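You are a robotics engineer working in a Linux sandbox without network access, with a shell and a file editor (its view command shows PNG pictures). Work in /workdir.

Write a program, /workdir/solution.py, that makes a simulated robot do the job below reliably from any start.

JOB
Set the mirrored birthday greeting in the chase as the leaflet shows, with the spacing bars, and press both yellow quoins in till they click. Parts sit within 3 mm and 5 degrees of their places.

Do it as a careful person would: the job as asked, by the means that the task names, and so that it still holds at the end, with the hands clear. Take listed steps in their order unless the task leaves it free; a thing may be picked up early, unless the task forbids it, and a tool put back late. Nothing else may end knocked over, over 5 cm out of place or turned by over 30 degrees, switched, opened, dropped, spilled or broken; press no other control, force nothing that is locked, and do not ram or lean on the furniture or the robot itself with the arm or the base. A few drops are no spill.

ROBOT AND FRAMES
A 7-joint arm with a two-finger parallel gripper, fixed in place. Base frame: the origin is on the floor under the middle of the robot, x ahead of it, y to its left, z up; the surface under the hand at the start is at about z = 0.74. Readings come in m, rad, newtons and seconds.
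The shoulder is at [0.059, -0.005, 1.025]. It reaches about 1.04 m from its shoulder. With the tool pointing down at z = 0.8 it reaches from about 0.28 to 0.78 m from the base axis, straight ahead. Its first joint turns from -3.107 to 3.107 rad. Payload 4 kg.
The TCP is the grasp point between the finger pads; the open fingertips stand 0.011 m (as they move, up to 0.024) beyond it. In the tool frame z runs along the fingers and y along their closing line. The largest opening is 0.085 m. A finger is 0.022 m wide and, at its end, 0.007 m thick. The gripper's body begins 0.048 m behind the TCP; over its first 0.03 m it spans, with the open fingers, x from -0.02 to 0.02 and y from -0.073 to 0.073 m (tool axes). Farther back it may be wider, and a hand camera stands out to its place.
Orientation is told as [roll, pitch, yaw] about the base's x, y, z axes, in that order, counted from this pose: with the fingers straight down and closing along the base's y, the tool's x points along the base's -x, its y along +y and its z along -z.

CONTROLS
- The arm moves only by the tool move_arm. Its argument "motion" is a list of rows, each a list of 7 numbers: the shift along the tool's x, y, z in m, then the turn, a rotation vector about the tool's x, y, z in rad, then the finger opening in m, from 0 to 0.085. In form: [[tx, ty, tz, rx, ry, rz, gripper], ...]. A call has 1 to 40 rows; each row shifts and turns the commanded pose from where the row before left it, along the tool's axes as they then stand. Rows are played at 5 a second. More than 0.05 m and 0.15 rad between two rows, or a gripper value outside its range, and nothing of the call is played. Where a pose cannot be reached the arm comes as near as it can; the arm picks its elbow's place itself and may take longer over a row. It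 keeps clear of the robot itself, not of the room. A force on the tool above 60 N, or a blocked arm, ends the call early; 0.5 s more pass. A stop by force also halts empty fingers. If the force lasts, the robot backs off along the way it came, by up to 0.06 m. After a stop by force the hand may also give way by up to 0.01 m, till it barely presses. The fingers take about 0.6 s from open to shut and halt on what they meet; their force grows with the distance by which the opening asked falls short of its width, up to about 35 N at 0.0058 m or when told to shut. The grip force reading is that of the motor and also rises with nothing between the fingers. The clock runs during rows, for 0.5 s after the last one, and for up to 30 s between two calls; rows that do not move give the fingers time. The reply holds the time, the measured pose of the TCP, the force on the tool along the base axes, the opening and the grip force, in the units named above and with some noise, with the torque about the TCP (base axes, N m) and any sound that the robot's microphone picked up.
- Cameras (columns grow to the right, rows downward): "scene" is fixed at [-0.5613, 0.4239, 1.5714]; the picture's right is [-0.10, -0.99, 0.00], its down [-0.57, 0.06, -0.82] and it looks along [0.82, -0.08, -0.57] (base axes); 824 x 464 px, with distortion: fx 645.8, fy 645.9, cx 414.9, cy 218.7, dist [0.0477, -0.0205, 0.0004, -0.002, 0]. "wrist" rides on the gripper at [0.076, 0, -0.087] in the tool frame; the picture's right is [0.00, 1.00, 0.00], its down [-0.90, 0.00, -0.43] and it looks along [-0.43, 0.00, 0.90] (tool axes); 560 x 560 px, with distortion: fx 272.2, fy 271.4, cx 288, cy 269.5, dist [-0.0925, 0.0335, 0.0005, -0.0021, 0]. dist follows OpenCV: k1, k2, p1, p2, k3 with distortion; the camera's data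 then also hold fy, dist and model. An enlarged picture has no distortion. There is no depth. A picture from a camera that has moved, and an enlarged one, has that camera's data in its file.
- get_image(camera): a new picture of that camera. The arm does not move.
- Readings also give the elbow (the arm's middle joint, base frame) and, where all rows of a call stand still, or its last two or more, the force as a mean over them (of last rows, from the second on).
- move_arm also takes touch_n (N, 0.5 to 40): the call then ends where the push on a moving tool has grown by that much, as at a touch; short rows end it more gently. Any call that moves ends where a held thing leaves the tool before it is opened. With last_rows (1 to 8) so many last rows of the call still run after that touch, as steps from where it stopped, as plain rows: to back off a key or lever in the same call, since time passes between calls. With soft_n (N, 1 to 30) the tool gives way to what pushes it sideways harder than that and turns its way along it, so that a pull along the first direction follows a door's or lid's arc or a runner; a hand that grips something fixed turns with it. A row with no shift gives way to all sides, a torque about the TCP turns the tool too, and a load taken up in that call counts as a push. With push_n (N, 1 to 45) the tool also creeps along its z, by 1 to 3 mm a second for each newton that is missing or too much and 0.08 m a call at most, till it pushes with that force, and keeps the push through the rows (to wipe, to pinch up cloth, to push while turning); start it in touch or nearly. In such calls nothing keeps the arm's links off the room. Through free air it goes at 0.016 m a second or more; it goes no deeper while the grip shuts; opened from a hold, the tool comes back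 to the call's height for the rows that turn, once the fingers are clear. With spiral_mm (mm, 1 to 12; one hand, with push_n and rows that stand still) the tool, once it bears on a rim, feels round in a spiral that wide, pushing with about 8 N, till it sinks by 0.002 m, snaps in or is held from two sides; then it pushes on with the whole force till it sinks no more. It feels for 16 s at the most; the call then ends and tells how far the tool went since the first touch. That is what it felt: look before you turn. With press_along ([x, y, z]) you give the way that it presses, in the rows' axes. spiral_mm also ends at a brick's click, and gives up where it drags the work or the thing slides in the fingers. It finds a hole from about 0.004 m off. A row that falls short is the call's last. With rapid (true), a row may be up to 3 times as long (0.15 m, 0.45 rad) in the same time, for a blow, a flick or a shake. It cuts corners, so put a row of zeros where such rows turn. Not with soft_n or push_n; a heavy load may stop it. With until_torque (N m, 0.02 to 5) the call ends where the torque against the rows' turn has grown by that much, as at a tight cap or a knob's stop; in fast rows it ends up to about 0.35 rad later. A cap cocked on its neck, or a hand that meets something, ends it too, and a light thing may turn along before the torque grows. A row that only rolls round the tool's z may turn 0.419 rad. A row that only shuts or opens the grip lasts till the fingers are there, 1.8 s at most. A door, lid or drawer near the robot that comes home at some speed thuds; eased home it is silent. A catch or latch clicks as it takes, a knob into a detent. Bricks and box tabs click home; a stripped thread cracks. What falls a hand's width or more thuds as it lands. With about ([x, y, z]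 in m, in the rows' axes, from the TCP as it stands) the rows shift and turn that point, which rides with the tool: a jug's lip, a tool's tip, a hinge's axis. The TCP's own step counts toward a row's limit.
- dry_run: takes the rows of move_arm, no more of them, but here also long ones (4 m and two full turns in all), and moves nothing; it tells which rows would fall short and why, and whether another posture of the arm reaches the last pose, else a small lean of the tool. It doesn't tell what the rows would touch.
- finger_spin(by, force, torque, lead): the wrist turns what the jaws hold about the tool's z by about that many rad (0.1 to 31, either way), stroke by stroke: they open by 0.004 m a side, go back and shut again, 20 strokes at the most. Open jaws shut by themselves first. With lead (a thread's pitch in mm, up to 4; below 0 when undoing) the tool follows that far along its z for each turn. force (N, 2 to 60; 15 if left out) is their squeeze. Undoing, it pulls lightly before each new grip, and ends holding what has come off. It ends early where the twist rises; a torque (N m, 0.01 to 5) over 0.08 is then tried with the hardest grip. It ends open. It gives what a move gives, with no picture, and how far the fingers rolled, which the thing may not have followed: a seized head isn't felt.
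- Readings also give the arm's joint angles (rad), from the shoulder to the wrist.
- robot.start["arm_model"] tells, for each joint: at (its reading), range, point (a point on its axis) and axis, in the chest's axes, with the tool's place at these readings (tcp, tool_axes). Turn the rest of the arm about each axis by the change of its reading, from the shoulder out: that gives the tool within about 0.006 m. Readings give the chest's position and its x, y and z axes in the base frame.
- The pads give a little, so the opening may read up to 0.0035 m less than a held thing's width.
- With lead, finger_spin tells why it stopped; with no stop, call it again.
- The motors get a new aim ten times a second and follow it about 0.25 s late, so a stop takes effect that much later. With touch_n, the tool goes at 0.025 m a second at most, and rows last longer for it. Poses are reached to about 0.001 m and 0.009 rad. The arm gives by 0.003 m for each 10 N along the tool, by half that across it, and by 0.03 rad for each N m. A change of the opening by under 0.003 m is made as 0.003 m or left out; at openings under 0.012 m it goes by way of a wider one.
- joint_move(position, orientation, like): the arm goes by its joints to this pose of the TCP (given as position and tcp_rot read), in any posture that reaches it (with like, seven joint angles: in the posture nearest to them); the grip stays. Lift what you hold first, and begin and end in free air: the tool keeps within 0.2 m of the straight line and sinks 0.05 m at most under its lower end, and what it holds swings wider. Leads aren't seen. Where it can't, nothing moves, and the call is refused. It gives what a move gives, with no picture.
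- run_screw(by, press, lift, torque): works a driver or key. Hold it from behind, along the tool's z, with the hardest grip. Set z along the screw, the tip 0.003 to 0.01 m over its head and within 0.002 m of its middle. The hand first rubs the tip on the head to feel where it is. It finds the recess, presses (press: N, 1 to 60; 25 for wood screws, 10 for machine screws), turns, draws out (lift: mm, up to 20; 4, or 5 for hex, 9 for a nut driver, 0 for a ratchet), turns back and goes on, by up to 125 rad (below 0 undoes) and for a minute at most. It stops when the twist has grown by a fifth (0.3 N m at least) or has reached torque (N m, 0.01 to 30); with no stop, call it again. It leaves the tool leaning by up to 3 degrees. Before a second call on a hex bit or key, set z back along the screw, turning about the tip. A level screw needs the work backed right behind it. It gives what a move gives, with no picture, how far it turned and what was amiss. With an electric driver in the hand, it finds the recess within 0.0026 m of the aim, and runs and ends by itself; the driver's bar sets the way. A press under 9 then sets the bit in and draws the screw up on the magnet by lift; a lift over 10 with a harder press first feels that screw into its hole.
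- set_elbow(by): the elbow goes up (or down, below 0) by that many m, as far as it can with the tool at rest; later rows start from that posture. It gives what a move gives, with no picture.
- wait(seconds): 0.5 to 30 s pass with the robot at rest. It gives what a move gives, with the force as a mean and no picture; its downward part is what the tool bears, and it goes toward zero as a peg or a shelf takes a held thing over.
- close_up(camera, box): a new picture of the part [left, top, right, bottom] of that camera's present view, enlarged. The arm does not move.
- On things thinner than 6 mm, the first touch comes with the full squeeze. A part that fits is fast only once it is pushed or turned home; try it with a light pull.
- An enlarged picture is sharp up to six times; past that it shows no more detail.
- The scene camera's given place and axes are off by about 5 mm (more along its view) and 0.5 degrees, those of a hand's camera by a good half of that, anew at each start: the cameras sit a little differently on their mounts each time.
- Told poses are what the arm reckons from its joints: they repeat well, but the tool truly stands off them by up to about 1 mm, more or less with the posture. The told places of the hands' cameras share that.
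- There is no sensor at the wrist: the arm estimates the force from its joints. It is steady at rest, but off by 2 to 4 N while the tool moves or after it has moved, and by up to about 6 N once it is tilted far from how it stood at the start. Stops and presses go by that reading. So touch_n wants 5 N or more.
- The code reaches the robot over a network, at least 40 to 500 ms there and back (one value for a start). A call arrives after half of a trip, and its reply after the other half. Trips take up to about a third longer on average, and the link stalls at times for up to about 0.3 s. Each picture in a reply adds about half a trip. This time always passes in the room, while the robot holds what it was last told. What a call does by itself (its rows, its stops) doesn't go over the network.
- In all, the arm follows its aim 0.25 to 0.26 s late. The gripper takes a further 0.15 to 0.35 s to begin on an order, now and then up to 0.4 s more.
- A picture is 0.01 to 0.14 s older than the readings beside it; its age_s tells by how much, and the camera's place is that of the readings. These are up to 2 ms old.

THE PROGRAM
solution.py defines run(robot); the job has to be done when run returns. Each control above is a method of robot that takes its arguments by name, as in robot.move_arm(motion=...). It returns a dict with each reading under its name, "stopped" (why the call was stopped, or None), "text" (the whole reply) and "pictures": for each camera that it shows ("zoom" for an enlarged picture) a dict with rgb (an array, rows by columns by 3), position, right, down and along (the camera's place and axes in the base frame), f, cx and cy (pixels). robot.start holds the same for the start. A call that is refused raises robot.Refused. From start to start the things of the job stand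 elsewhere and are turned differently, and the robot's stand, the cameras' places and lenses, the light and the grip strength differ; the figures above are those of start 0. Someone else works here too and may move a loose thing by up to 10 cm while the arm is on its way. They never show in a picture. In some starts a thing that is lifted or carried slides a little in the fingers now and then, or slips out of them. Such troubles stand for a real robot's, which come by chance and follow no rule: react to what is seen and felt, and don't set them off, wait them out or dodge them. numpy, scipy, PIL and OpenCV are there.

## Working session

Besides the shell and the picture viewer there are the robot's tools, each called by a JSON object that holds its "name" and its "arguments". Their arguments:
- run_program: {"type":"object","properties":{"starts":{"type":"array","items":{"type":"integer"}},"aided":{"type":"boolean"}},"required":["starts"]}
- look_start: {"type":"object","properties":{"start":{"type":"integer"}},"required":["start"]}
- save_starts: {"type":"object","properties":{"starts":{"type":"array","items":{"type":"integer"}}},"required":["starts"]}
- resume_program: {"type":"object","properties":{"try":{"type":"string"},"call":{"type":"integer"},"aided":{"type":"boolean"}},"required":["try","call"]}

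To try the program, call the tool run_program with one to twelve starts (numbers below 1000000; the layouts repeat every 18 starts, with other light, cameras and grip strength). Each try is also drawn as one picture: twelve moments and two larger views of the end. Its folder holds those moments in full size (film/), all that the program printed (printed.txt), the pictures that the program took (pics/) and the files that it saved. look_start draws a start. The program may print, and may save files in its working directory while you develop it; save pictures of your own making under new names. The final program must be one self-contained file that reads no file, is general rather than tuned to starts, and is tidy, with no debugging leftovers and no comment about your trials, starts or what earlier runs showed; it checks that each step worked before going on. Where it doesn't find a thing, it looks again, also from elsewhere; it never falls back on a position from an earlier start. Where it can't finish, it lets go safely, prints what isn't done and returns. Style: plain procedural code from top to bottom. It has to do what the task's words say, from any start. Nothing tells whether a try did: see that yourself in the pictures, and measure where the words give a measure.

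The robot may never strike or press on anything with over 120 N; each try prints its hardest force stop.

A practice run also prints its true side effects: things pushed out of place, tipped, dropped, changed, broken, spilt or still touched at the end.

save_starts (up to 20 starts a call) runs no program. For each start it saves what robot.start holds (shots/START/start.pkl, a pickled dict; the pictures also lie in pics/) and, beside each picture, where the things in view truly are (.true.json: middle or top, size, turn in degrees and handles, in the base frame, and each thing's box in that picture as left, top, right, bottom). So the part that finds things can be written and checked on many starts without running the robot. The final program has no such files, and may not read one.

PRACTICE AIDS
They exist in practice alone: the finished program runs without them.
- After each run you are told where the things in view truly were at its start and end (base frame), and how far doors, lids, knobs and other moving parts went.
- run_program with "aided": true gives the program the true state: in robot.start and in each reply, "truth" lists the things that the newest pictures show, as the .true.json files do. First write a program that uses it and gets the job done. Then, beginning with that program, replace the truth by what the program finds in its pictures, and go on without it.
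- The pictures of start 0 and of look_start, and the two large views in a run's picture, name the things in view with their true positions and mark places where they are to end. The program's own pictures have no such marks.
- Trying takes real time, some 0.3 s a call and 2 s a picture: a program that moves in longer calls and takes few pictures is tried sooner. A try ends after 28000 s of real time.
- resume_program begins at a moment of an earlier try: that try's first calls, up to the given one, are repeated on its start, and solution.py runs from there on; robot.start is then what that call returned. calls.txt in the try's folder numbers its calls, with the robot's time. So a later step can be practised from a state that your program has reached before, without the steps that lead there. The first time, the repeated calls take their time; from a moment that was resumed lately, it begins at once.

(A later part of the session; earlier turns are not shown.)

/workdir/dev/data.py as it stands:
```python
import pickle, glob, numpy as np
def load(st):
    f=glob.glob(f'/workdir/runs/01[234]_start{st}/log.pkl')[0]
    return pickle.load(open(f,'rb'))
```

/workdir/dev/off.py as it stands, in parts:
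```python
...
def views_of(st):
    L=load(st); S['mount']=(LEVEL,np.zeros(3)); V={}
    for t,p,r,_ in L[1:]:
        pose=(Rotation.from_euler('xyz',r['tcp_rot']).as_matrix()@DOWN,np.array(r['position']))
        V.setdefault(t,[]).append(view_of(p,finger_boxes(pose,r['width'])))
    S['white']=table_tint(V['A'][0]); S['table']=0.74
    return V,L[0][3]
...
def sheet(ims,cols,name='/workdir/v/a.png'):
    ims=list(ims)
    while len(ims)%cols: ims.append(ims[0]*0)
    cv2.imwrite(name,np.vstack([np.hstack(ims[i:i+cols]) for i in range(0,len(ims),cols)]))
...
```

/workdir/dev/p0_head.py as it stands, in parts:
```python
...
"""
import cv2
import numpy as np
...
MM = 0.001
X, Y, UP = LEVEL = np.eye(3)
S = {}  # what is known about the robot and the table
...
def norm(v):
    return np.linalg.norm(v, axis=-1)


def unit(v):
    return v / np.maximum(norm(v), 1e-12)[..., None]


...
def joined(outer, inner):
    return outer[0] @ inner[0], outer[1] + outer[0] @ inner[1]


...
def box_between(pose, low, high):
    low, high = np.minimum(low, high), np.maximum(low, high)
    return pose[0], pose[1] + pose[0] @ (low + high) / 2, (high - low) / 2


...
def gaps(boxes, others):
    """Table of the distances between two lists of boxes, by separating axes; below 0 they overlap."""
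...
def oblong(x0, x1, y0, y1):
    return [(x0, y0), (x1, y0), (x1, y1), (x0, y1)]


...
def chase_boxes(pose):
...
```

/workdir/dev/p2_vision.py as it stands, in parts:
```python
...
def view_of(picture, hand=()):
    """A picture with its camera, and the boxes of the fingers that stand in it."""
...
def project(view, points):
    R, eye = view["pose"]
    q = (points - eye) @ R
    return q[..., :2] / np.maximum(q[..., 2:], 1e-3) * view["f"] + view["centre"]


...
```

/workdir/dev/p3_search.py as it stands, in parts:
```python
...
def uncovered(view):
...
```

View /workdir/v/l0.png

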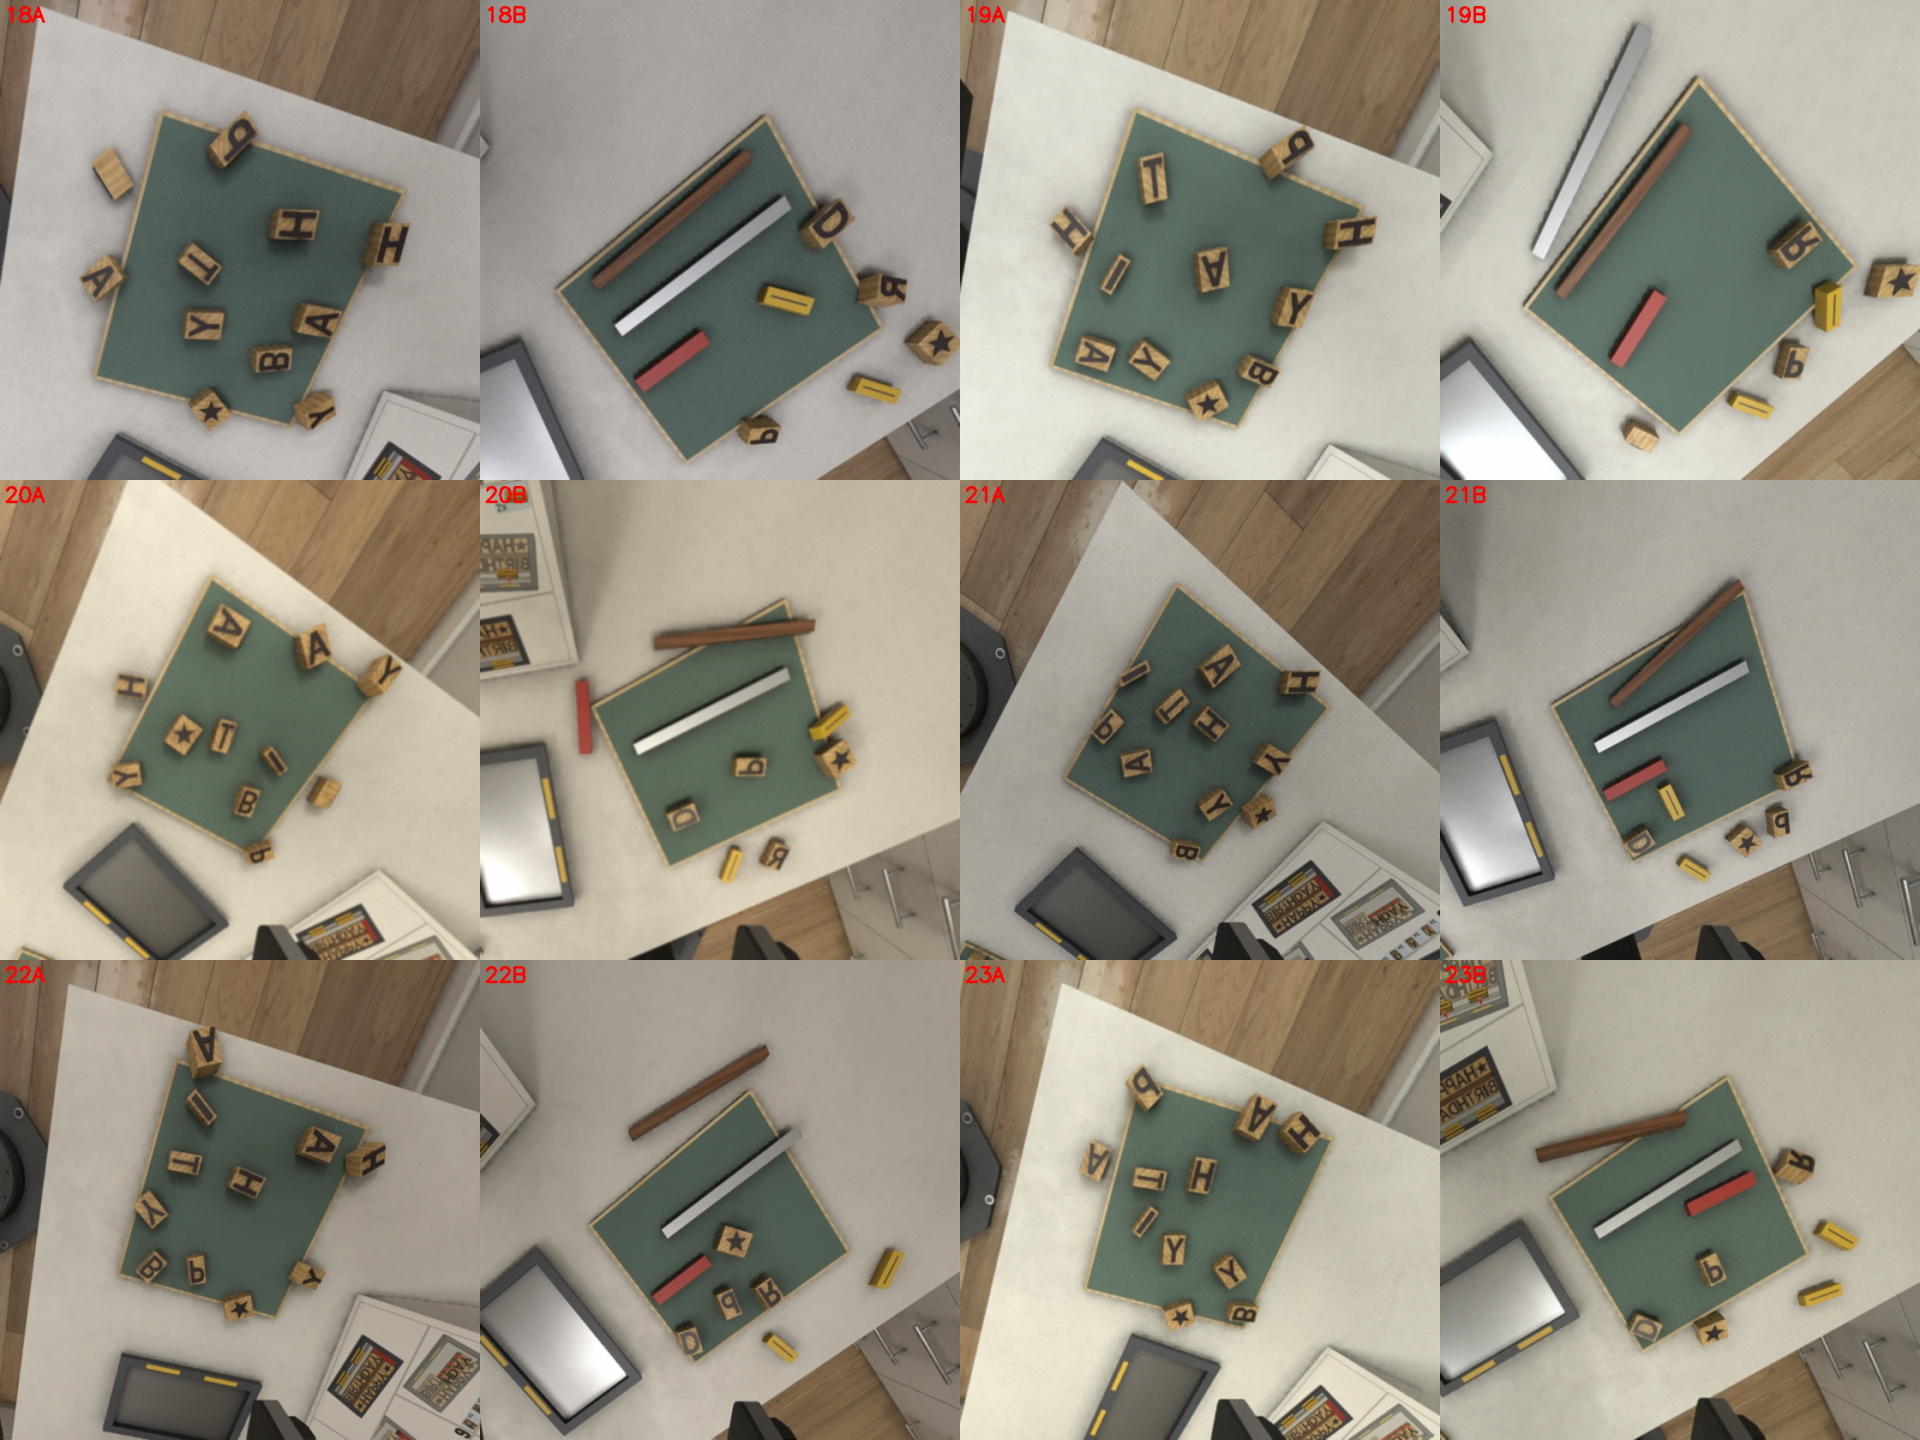

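View /workdir/v/l1.png

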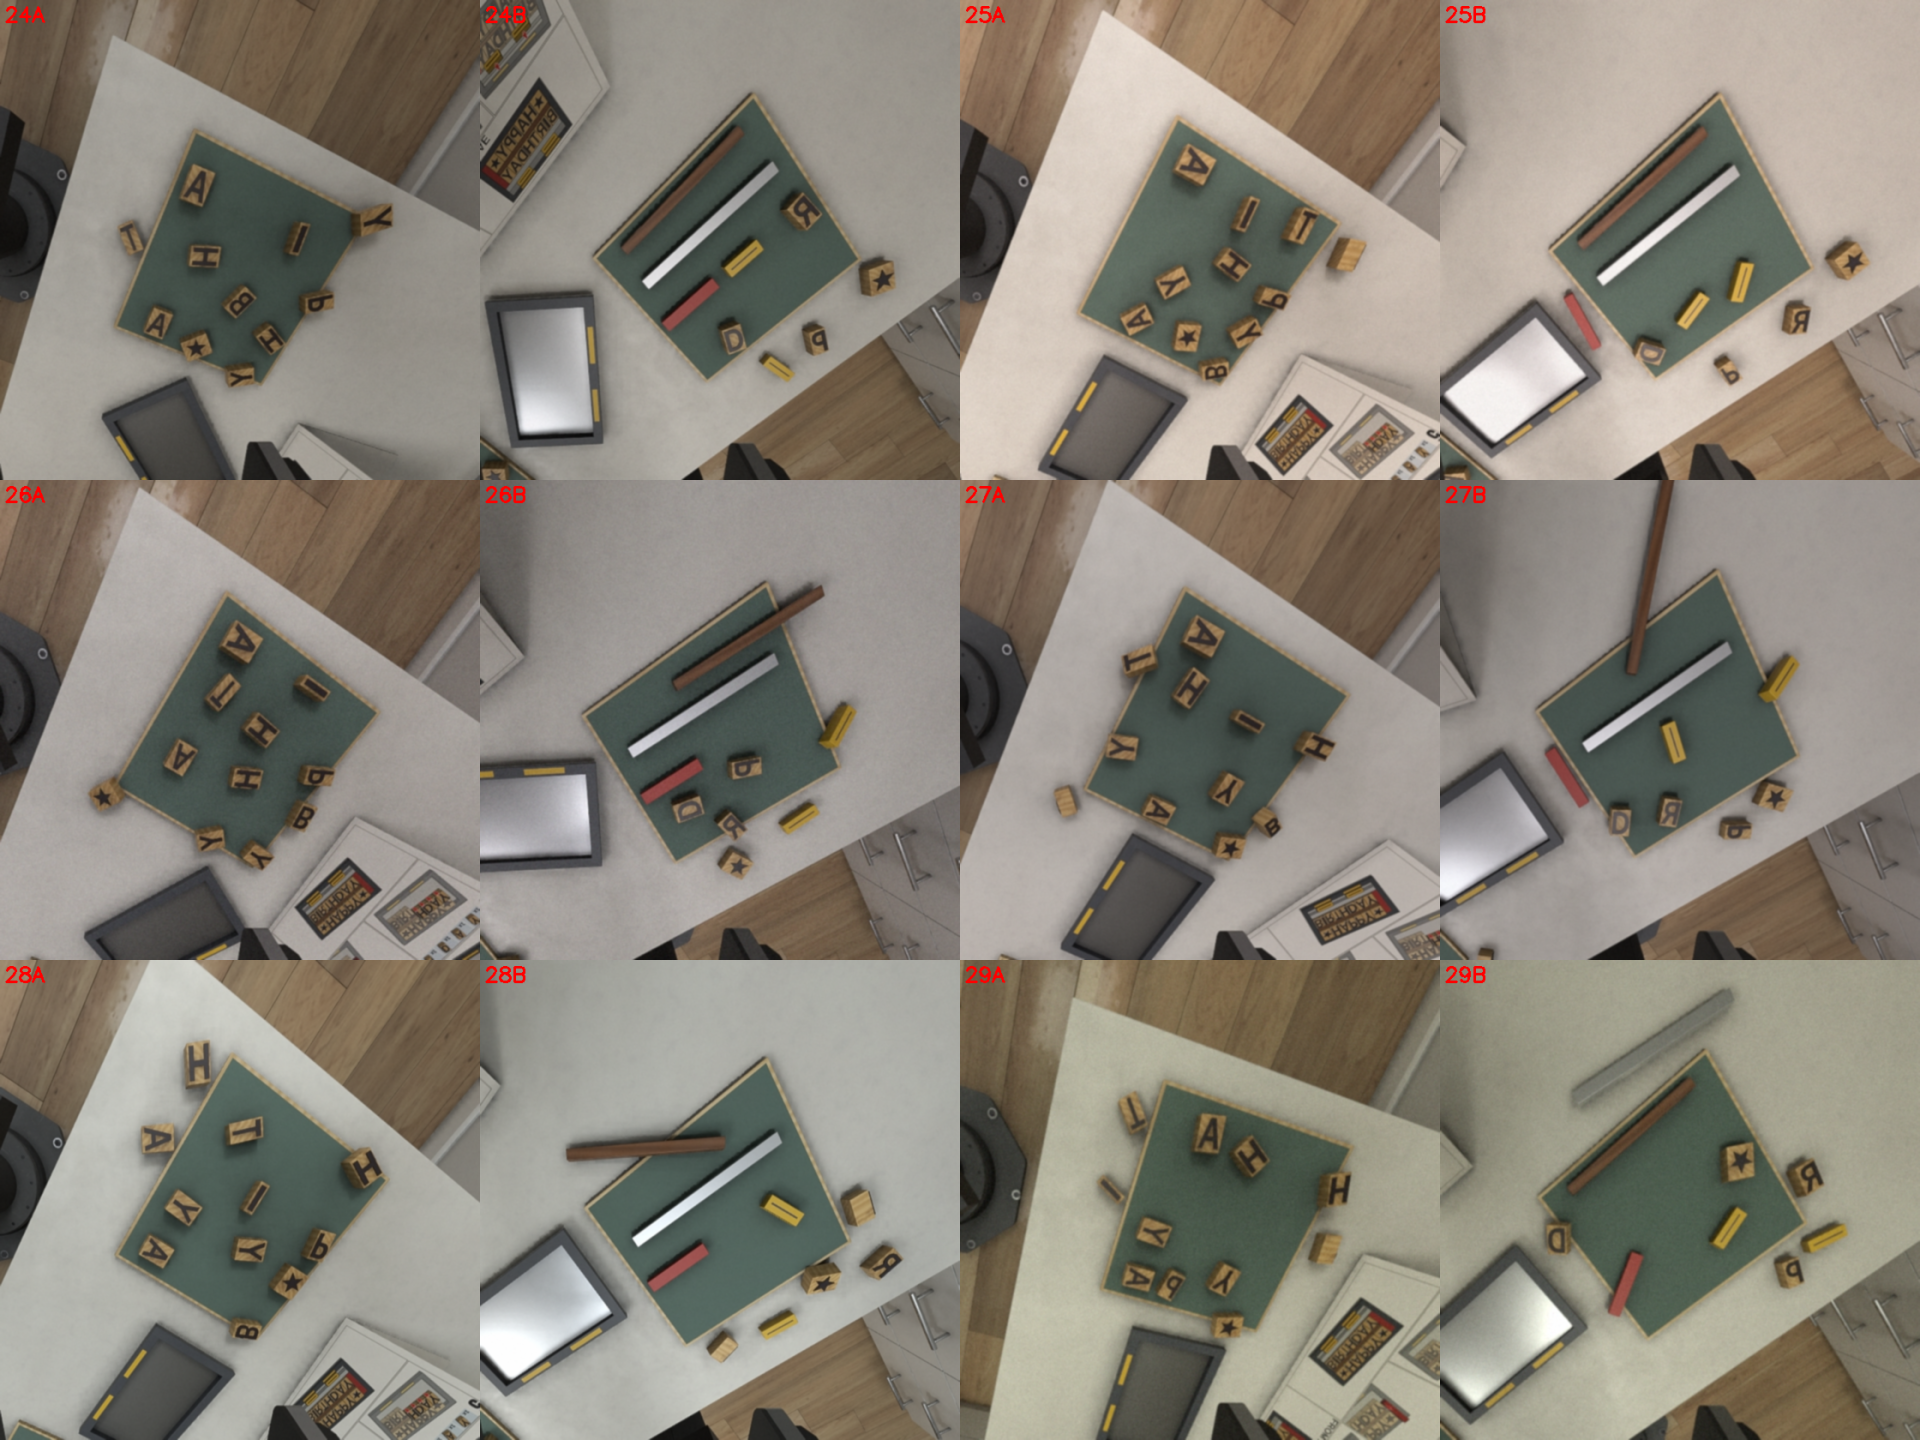

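View /workdir/v/l2.png

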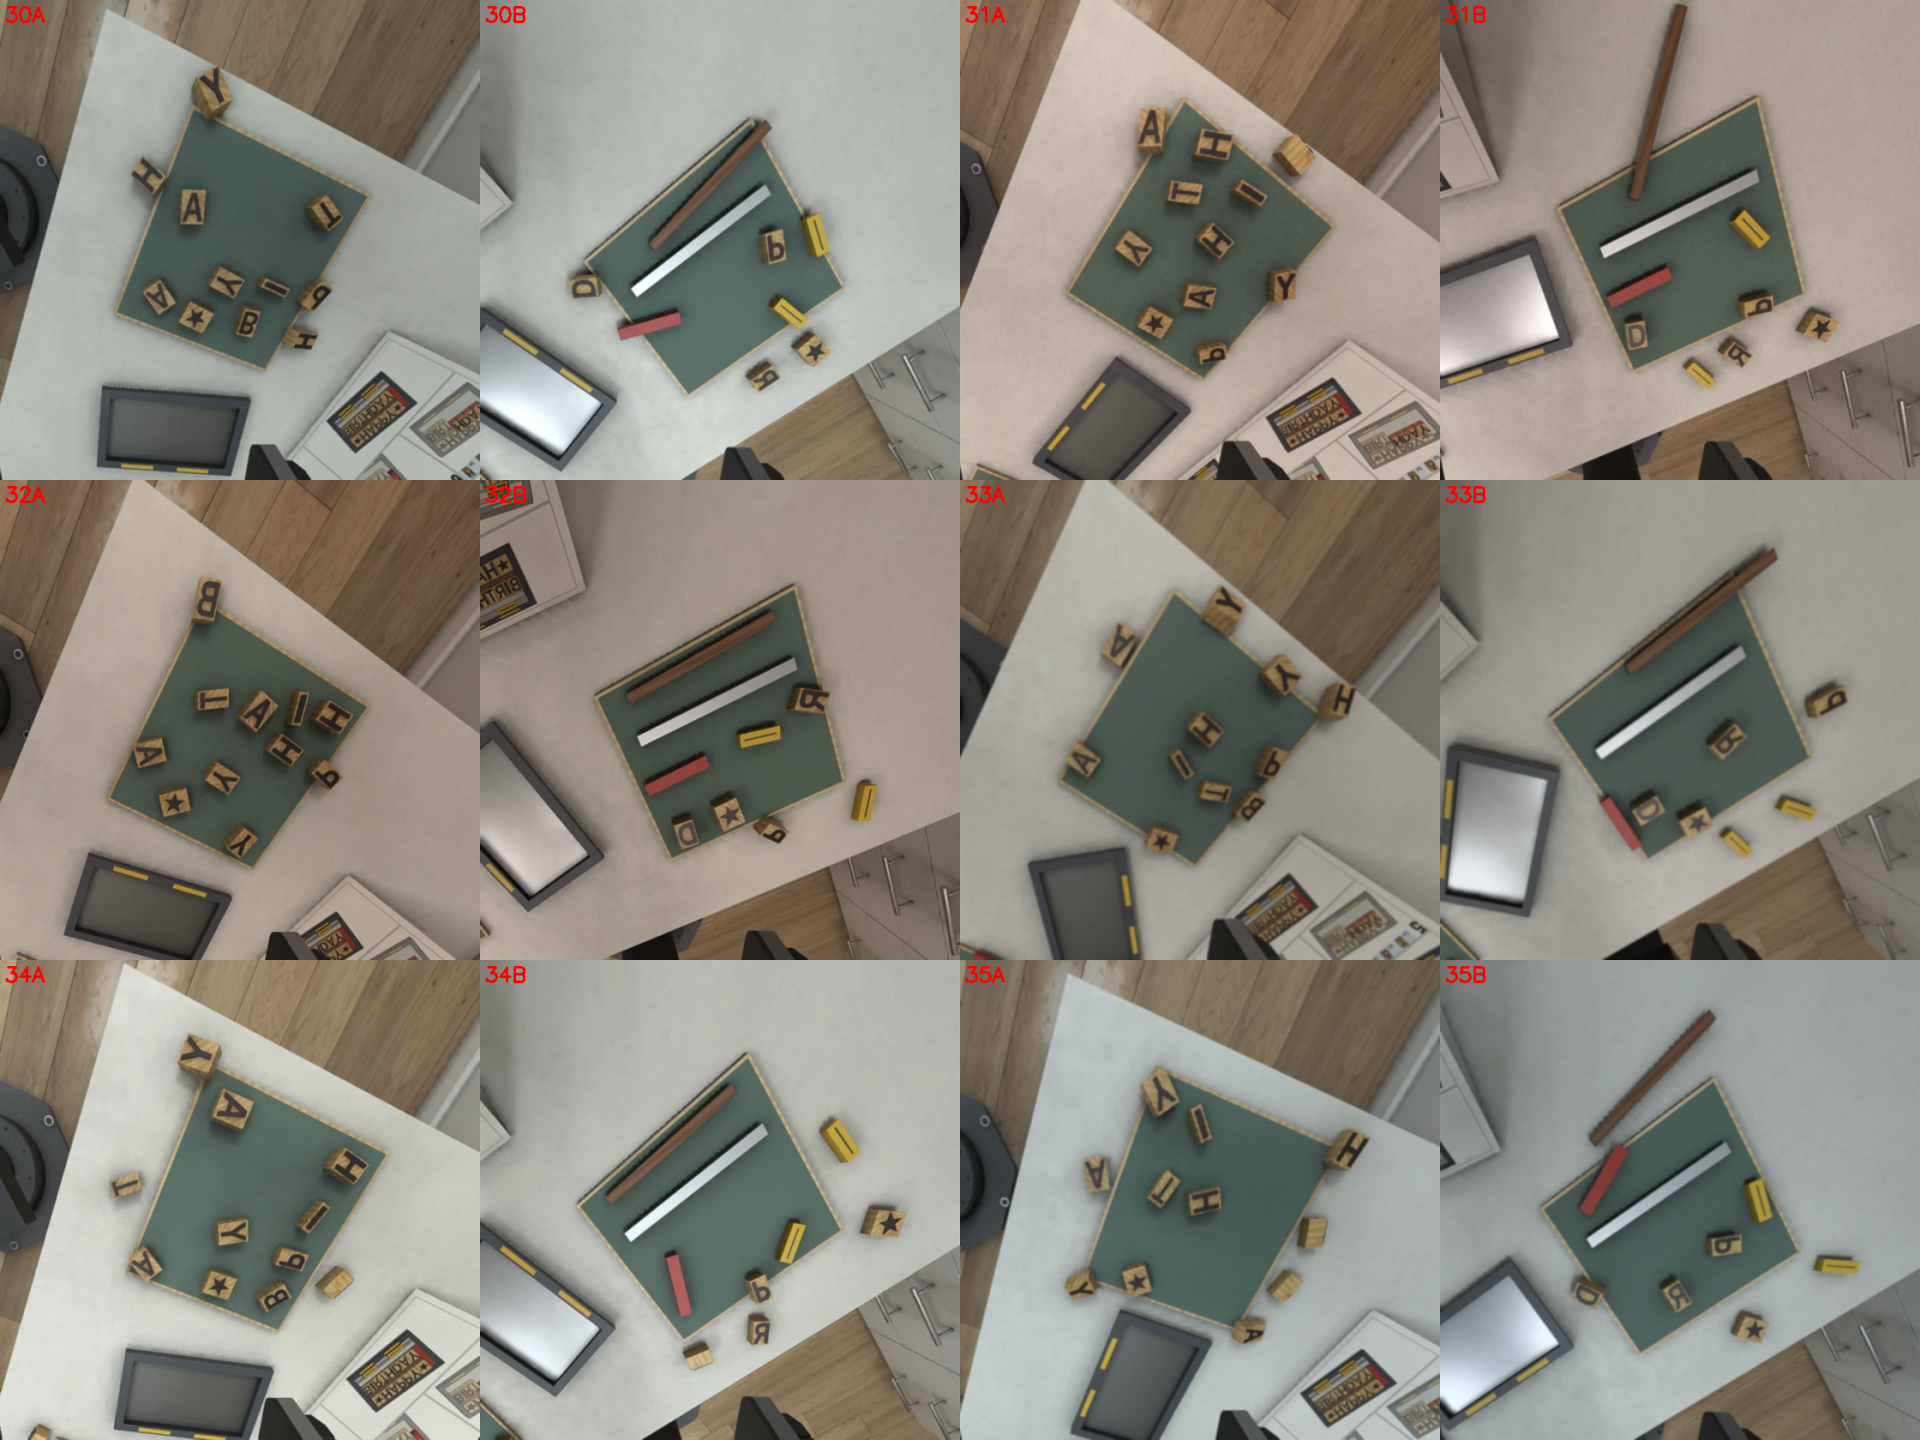

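```bash
cd /workdir/dev; cat > t5.py <<'EOF'
exec(open('/workdir/dev/off.py').read())
import pickle
for k in (0,5,11):
    s=pickle.load(open(f'/workdir/shots/{k}/start.pkl','rb'))
    print(s['chest position'],s['position'],s['joint angles'])
print(s['arm_model']); print(s.keys())
L=load(25)
for t,p,r,_ in L[1:]: print(t,np.array(r['position']),np.array(r['tcp_rot']),np.array(r['joint angles']),np.array(r['elbow']))
print(L[1][2].keys(), L[1][1].keys())
EOF
python3 t5.py
cat > t6.py <<'EOF'
exec(open('/workdir/dev/off.py').read())
import pickle
cal=pickle.load(open('cal.pkl','rb'))
ims=[]
for st in (20,27,33):
    V,T=views_of(st)
    ims+=[np.uint8(v['image'][...,::-1]) for v in V['M']]
sheet([cv2.resize(i,(400,400)) for i in ims],3)
EOF
python3 t6.py
```

```text
[0.0, 0.0001, 1.0248] [0.4699, 0.1331, 0.9896] [-0.257, 0.475, -0.85, 1.604, 0.374, 1.234, 2.475]
[-0.0002, 0.0002, 1.0248] [0.4501, 0.1172, 1.0149] [-0.358, 0.405, -0.92, 1.628, 0.335, 1.274, 2.52]
[-0.0, -0.0001, 1.0248] [0.4479, 0.0349, 1.0584] [2.272, -0.749, 1.389, 1.625, 0.737, 1.653, 2.269]
{'at': [2.2719, -0.74822, 1.38911, 1.62455, 0.73653, 1.65195, 2.26963], 'range': [[-3.05433, 3.05433], [-2.19911, 2.19911], [-3.05433, 3.05433], [0.03491, 2.53073], [-3.05433, 3.05433], [-2.04204, 2.04204], [-3.05433, 3.05433]], 'point': [[0.06, 0.0, -0.1284], [0.0641, 0.0035, 0.0], [0.1613, -0.1018, 0.1542], [0.2498, -0.2084, 0.3127], [0.3797, -0.0467, 0.3343], [0.4475, 0.0342, 0.3431], [0.4476, 0.0346, 0.1757]], 'axis': [[0.0, 0.0, 1.0], [-0.7641, -0.6451, 0.0], [-0.4388, 0.5198, -0.733], [-0.6031, 0.4343, 0.6691], [-0.6416, -0.7625, -0.0833], [-0.7651, 0.6439, -0.0004], [-0.0018, -0.0014, 1.0]], 'slides': [False, False, False, False, False, False, False], 'tcp': [0.4479, 0.0348, 0.0336], 'tool_axes': [[-1.0, 0.0007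, -0.0018], [0.0007, 1.0, 0.0014], [0.0018, 0.0014, -1.0]]}
dict_keys(['stopped', 'text', 'time_s', 'position', 'tcp_rot', 'ft_force', 'ft_torque', 'width', 'grip_force', 'joint angles', 'elbow', 'chest position', 'chest axes', 'pictures', 'arm_model'])
A [0.58 0.24 1.16] [ 0.1  0.  -1.1] [ 0.42  0.6  -0.03  0.66  0.01  1.78  1.6 ] [0.28 0.09 1.37]
A [0.35 0.13 1.15] [-0.01  0.   -1.1 ] [ 0.34  0.02 -0.06  1.51 -0.    1.62  1.64] [ 0.07 -0.    1.45]
A [0.52 0.07 1.15] [-0.   -0.01 -2.67] [ 0.29  0.39  0.25  1.06 -0.09  1.72  0.39] [0.21 0.04 1.41]
A [0.39 0.33 1.15] [-0.   -0.01 -2.67] [ 0.82  0.38  0.09  1.05 -0.04  1.71 -0.28] [0.17 0.11 1.42]
M [ 0.42 -0.21  1.12] [0.   0.29 3.  ] [ 0.06  0.04  0.73  1.62 -0.18  1.24  0.56] [ 0.08 -0.01  1.44]
M [ 0.44 -0.06  1.12] [0.   0.29 3.  ] [ 0.3  -0.05  0.42  1.7   0.03  1.2  -0.03] [ 0.04 -0.01  1.45]
M [0.47 0.1  1.12] [0.   0.29 3.  ] [ 0.5   0.05  0.18  1.6   0.13  1.23 -0.49] [0.08 0.01 1.45]
B [ 0.37 -0.46  1.15] [ 0.01 -0.    2.44] [-0.74  0.68  0.72  0.62 -0.46  1.93  0.47] [ 0.25 -0.19  1.35]
B [ 0.56 -0.24  1.15] [ 0.   -0.    2.44] [-0.22  0.68  0.71  0.63 -0.45  1.93 -0.06] [ 0.32 -0.06  1.35]
B [ 0.51 -0.41  1.17] [ 0.2  -0.01 -2.28] [-0.61  0.69  0.47  0.51 -0.34  1.78  1.71] [ 0.28 -0.16  1.35]
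B [ 0.36 -0.28  1.15] [-0.01  0.   -2.28] [-0.41  0.24  0.47  1.28 -0.11  1.66  1.73] [ 0.15 -0.05  1.43]
C [ 0.42 -0.15  0.94] [-0.01  0.01 -1.16] [-0.24  0.31  0.2   1.85 -0.07  1.    2.44] [ 0.18 -0.04  1.43]
C [ 0.6  -0.07  0.94] [-0.01  0.01 -1.16] [-0.04  0.64  0.17  1.29 -0.11  1.23  2.19] [ 0.31 -0.01  1.36]
C [ 0.44 -0.06  0.88] [-0.   -0.    3.02] [ 0.35  0.46  0.71  1.96 -0.4   0.86  0.46] [0.24 0.06 1.4 ]
C [ 0.6  -0.1   0.94] [0.   0.01 0.92] [ 0.38  0.86  1.17  1.32 -0.78  1.45 -1.48] [0.36 0.11 1.29]
C [0.44 0.02 0.94] [0.   0.01 0.92] [ 0.98  0.62  1.43  1.9  -0.66  1.23 -1.55] [0.21 0.2  1.36]
dict_keys(['stopped', 'text', 'time_s', 'position', 'tcp_rot', 'ft_force', 'mean force', 'ft_torque', 'width', 'grip_force', 'joint angles', 'elbow', "joints allow a turn about the tool's z of", 'chest position', 'chest axes']) dict_keys(['position', 'right', 'down', 'along', 'f', 'cx', 'cy', 'age_s', 'rgb'])
```

View /workdir/v/a.png

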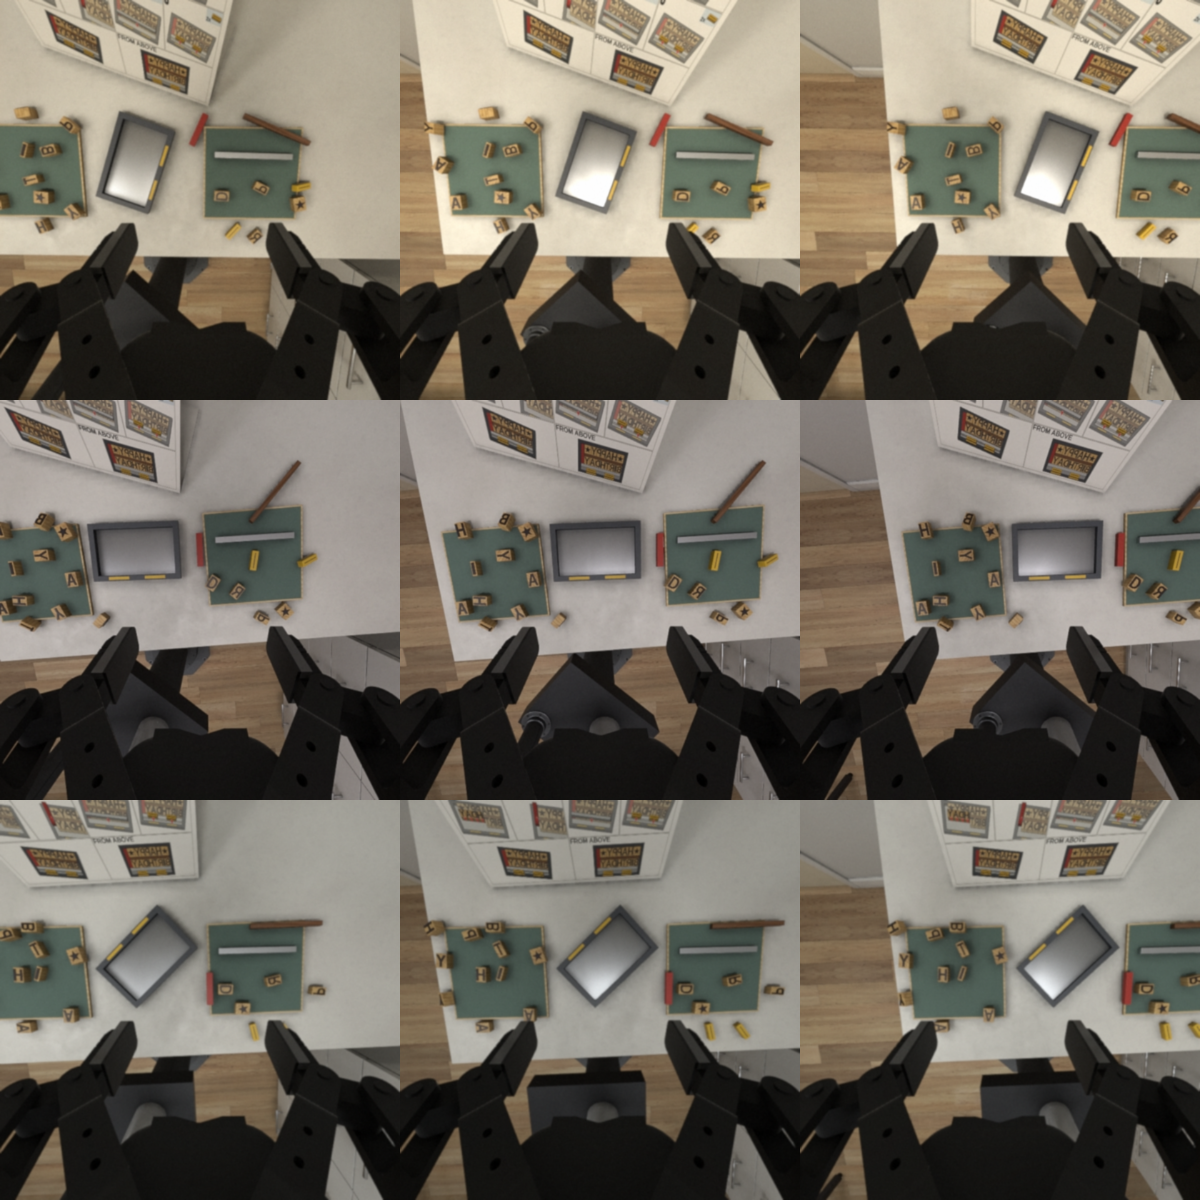

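```bash
cd /workdir/dev; cat >> p3_search.py <<'EOF'


def raised_points(views):
    """Features that two views share, where they stand well above the table."""
    sift, features, points = cv2.SIFT_create(contrastThreshold=0.015), [], []
    for view in views:
        keys, codes = sift.detectAndCompute(np.uint8(view["image"].mean(-1)), uncovered(view))
        rays = np.c_[(cv2.KeyPoint_convert(keys) - view["centre"]) / view["f"], np.ones(len(keys))]
        features.append((view["pose"][1], unit(rays @ view["pose"][0].T), codes))
    for (a, rays_a, codes_a), (b, rays_b, codes_b) in combinations(features, 2):
        for best, second in cv2.BFMatcher().knnMatch(codes_a, codes_b, k=2):
            u, v = rays_a[best.queryIdx], rays_b[best.trainIdx]
            lengths = np.linalg.lstsq(np.c_[u, -v], b - a, rcond=None)[0]
            p, q = a + lengths[0] * u, b + lengths[1] * v
            if best.distance < 0.8 * second.distance and norm(p - q) < 4 * MM and 0.04 < p[2] - S["table"] < 0.3:
                points.append(p)
    return np.array(points).reshape(-1, 3)


def find_leaflet(views):
    """A box round the leaflet and its stand, from the plane that its print lies in."""
    points, dice = raised_points(views), np.random.default_rng(0)
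    if len(points) < 12:
        return None
    trios = points[dice.integers(len(points), size=(400, 3))]
    normals = unit(np.cross(trios[:, 1] - trios[:, 0], trios[:, 2] - trios[:, 0]))
    close = (abs(points @ normals.T - (trios[:, 0] * normals).sum(-1)) < 4 * MM) & (norm(normals[:, :2]) > 0.3)
    points = points[close[:, np.argmax(close.sum(0))]]
    middle = np.median(points, axis=0)
    points = points[norm(points - middle) < 0.35]
    if len(points) < 12:
        return None
    normal = np.linalg.svd(points - points.mean(0), full_matrices=False)[2][2]
    normal *= np.sign(normal[2])
    across = unit(np.cross(UP, normal))
    pose = np.c_[across, np.cross(normal, across), normal], points.mean(0)
    low, high = np.percentile((points - pose[1]) @ across, [1, 99])
    foot = (S["table"] - pose[1][2]) / pose[0][2, 1]
    spare = max(0.03, (0.47 - high + low) / 2)
    return box_between(pose, [low - spare, foot, -0.15], [high + spare, foot + 0.37, 5 * MM])
EOF
sed -i 's/^import cv2$/from itertools import combinations\n\nimport cv2/' p0_head.py
cat > t6.py <<'EOF'
exec(open('/workdir/dev/off.py').read())
import pickle
cal=pickle.load(open('cal.pkl','rb'))
ims=[]
for st in range(18,36):
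    V,T=views_of(st); S['mount'],chase,mats=cal[st]
    for v in V['M']: v['pose']=joined(v['told'],S['mount'])
    P=raised_points(V['M']); b=find_leaflet(V['M'])
    q=(P-b[1])@b[0]; inl=abs(q[:,2]-b[2][2]+.005)<.004
    print(st,len(P),inl.sum(),'lean',np.degrees(np.arcsin(b[0][2,2])).round(1),np.ptp(q[inl,0]).round(3),b[2]*2,'gap to chase %.3f'%gaps([b],chase_boxes(chase)).min())
    v=view_of(load(st)[0][1]); v['pose']=v['told']
    im=np.uint8(v['image'][...,::-1]).copy()
    c=[b[1]+b[0]@(b[2]*[x,y,1]) for x,y in oblong(-1,1,-1,1)]
    cv2.polylines(im,[np.int32(project(v,np.array(c)))],True,(0,0,255),1)
    u=np.int32(project(v,c[0]/2+c[2]/2)); ims.append(cv2.getRectSubPix(im,(300,260),(float(u[0]),float(u[1]))))
sheet(ims,6)
EOF
python3 t6.py
```

```text
18 353 316 lean 29.9 0.407 [0.47 0.37 0.15] gap to chase 0.049
19 324 303 lean 29.8 0.346 [0.47 0.37 0.15] gap to chase 0.045
20 304 282 lean 30.6 0.347 [0.47 0.37 0.15] gap to chase 0.052
21 306 277 lean 30.0 0.398 [0.47 0.37 0.15] gap to chase 0.043
22 316 302 lean 30.1 0.396 [0.47 0.37 0.15] gap to chase 0.049
23 259 234 lean 29.5 0.401 [0.47 0.37 0.15] gap to chase 0.086
24 279 259 lean 30.2 0.406 [0.47 0.37 0.15] gap to chase 0.031
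25 317 298 lean 29.8 0.38 [0.47 0.37 0.15] gap to chase 0.053
26 353 294 lean 30.3 0.42 [0.47 0.37 0.15] gap to chase 0.019
27 307 280 lean 29.6 0.351 [0.47 0.37 0.15] gap to chase 0.046
28 307 261 lean 29.7 0.374 [0.47 0.37 0.15] gap to chase 0.034
29 373 332 lean 30.3 0.402 [0.47 0.37 0.15] gap to chase 0.077
30 339 287 lean 30.3 0.392 [0.47 0.37 0.15] gap to chase 0.037
31 306 272 lean 30.2 0.412 [0.47 0.37 0.15] gap to chase 0.048
32 329 278 lean 29.4 0.37 [0.47 0.37 0.15] gap to chase 0.046
33 382 337 lean 30.1 0.395 [0.47 0.37 0.15] gap to chase 0.052
34 284 245 lean 29.7 0.398 [0.47 0.37 0.15] gap to chase 0.049
35 299 267 lean 30.3 0.385 [0.47 0.37 0.15] gap to chase 0.046
```

View /workdir/v/a.png

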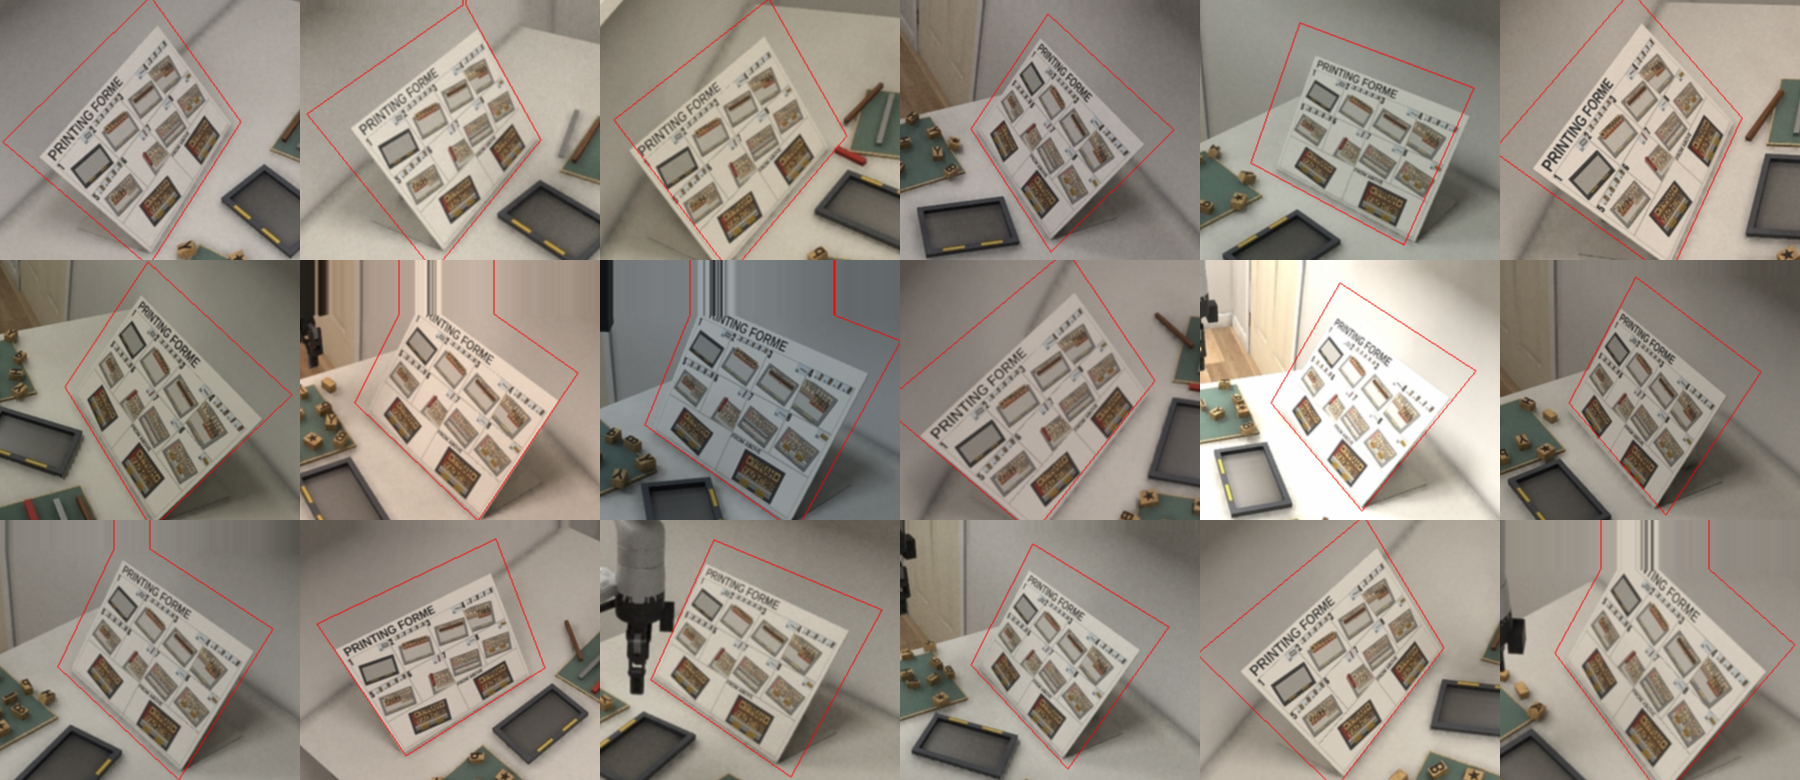

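```bash
cd /workdir/dev; df -h /workdir | tail -1; python3 - <<'EOF'
import pickle,numpy as np
from scipy.spatial.transform import Rotation
np.set_printoptions(suppress=True,precision=4,linewidth=170)
for k in range(0,18,3):
    s=pickle.load(open(f'/workdir/shots/{k}/start.pkl','rb')); w=s['pictures']['wrist']
    R=Rotation.from_euler('xyz',s['tcp_rot']).as_matrix()@np.diag([-1,1,-1])
    print(R.T@(np.array(w['position'])-s['position']),R.T@w['along'],{k:v for k,v in w.items() if k not in('rgb','position','right','down','along')},w['rgb'].shape)
cal=pickle.load(open('cal.pkl','rb'))
for st,(m,c,mats) in cal.items(): print(st,[(round(float(np.arctan2(p[1],p[0]-.06)),2),round(float(np.hypot(p[1],p[0]-.06)),2)) for p in (mats[0][1],c[1],mats[1][1])],end=';')
EOF
```

```text
/dev/vda        252G  2.3G   79G   3% /
[ 0.077   0.0003 -0.0868] [-0.4322  0.001   0.9018] {'f': 272.2, 'cx': 288.0, 'cy': 269.5, 'fy': 271.4, 'dist': array([-0.0925,  0.0335,  0.0005, -0.0021,  0.    ]), 'model': 'radial', 'age_s': 0.075} (560, 560, 3)
[ 0.077   0.     -0.0872] [-0.4301 -0.0007  0.9028] {'f': 272.2, 'cx': 288.0, 'cy': 269.5, 'fy': 271.4, 'dist': array([-0.0925,  0.0335,  0.0005, -0.0021,  0.    ]), 'model': 'radial', 'age_s': 0.038} (560, 560, 3)
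[ 0.0761 -0.0003 -0.087 ] [-0.4303  0.0001  0.9027] {'f': 272.2, 'cx': 288.0, 'cy': 269.5, 'fy': 271.4, 'dist': array([-0.0925,  0.0335,  0.0005, -0.0021,  0.    ]), 'model': 'radial', 'age_s': 0.114} (560, 560, 3)
[ 0.0765 -0.0008 -0.0868] [-0.4304  0.0004  0.9027] {'f': 272.2, 'cx': 288.0, 'cy': 269.5, 'fy': 271.4, 'dist': array([-0.0925,  0.0335,  0.0005, -0.0021,  0.    ]), 'model': 'radial', 'age_s': 0.095} (560, 560, 3)
[ 0.0766 -0.0005 -0.0871] [-0.4273  0.0005  0.9042] {'f': 272.2, 'cx': 288.0, 'cy': 269.5, 'fy': 271.4, 'dist': array([-0.0925,  0.0335,  0.0005, -0.0021,  0.    ]), 'model': 'radial', 'age_s': 0.049} (560, 560, 3)
[ 0.0771  0.     -0.0869] [-0.4311  0.0005  0.9023] {'f': 272.2, 'cx': 288.0, 'cy': 269.5, 'fy': 271.4, 'dist': array([-0.0925,  0.0335,  0.0005, -0.0021,  0.    ]), 'model': 'radial', 'age_s': 0.039} (560, 560, 3)
18 [(1.06, 0.55), (0.54, 0.57), (0.12, 0.68)];19 [(0.27, 0.39), (-0.4, 0.46), (-0.89, 0.59)];20 [(0.32, 0.6), (0.84, 0.56), (1.29, 0.62)];21 [(1.36, 0.57), (0.81, 0.53), (0.28, 0.56)];22 [(0.12, 0.69), (0.51, 0.59), (1.05, 0.56)];23 [(0.22, 0.7), (0.64, 0.64), (1.11, 0.62)];24 [(0.35, 0.45), (-0.27, 0.48), (-0.77, 0.59)];25 [(-0.71, 0.55), (-0.17, 0.44), (0.44, 0.47)];26 [(0.21, 0.58), (0.7, 0.55), (1.26, 0.55)];27 [(0.21, 0.58), (0.75, 0.53), (1.26, 0.55)];28 [(-0.65, 0.53), (-0.09, 0.47), (0.54, 0.49)];29 [(1.05, 0.56), (0.56, 0.57), (0.12, 0.68)];30 [(1.17, 0.53), (0.64, 0.52), (0.13, 0.62)];31 [(0.32, 0.61), (0.81, 0.58), (1.28, 0.63)];32 [(1.28, 0.61), (0.83, 0.57), (0.31, 0.6)];33 [(0.55, 0.5), (-0.07, 0.46), (-0.63, 0.52)];34 [(1.16, 0.53), (0.64, 0.54), (0.14, 0.61)];35 [(1.14, 0.57), (0.66, 0.56), (0.18, 0.65)];
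```

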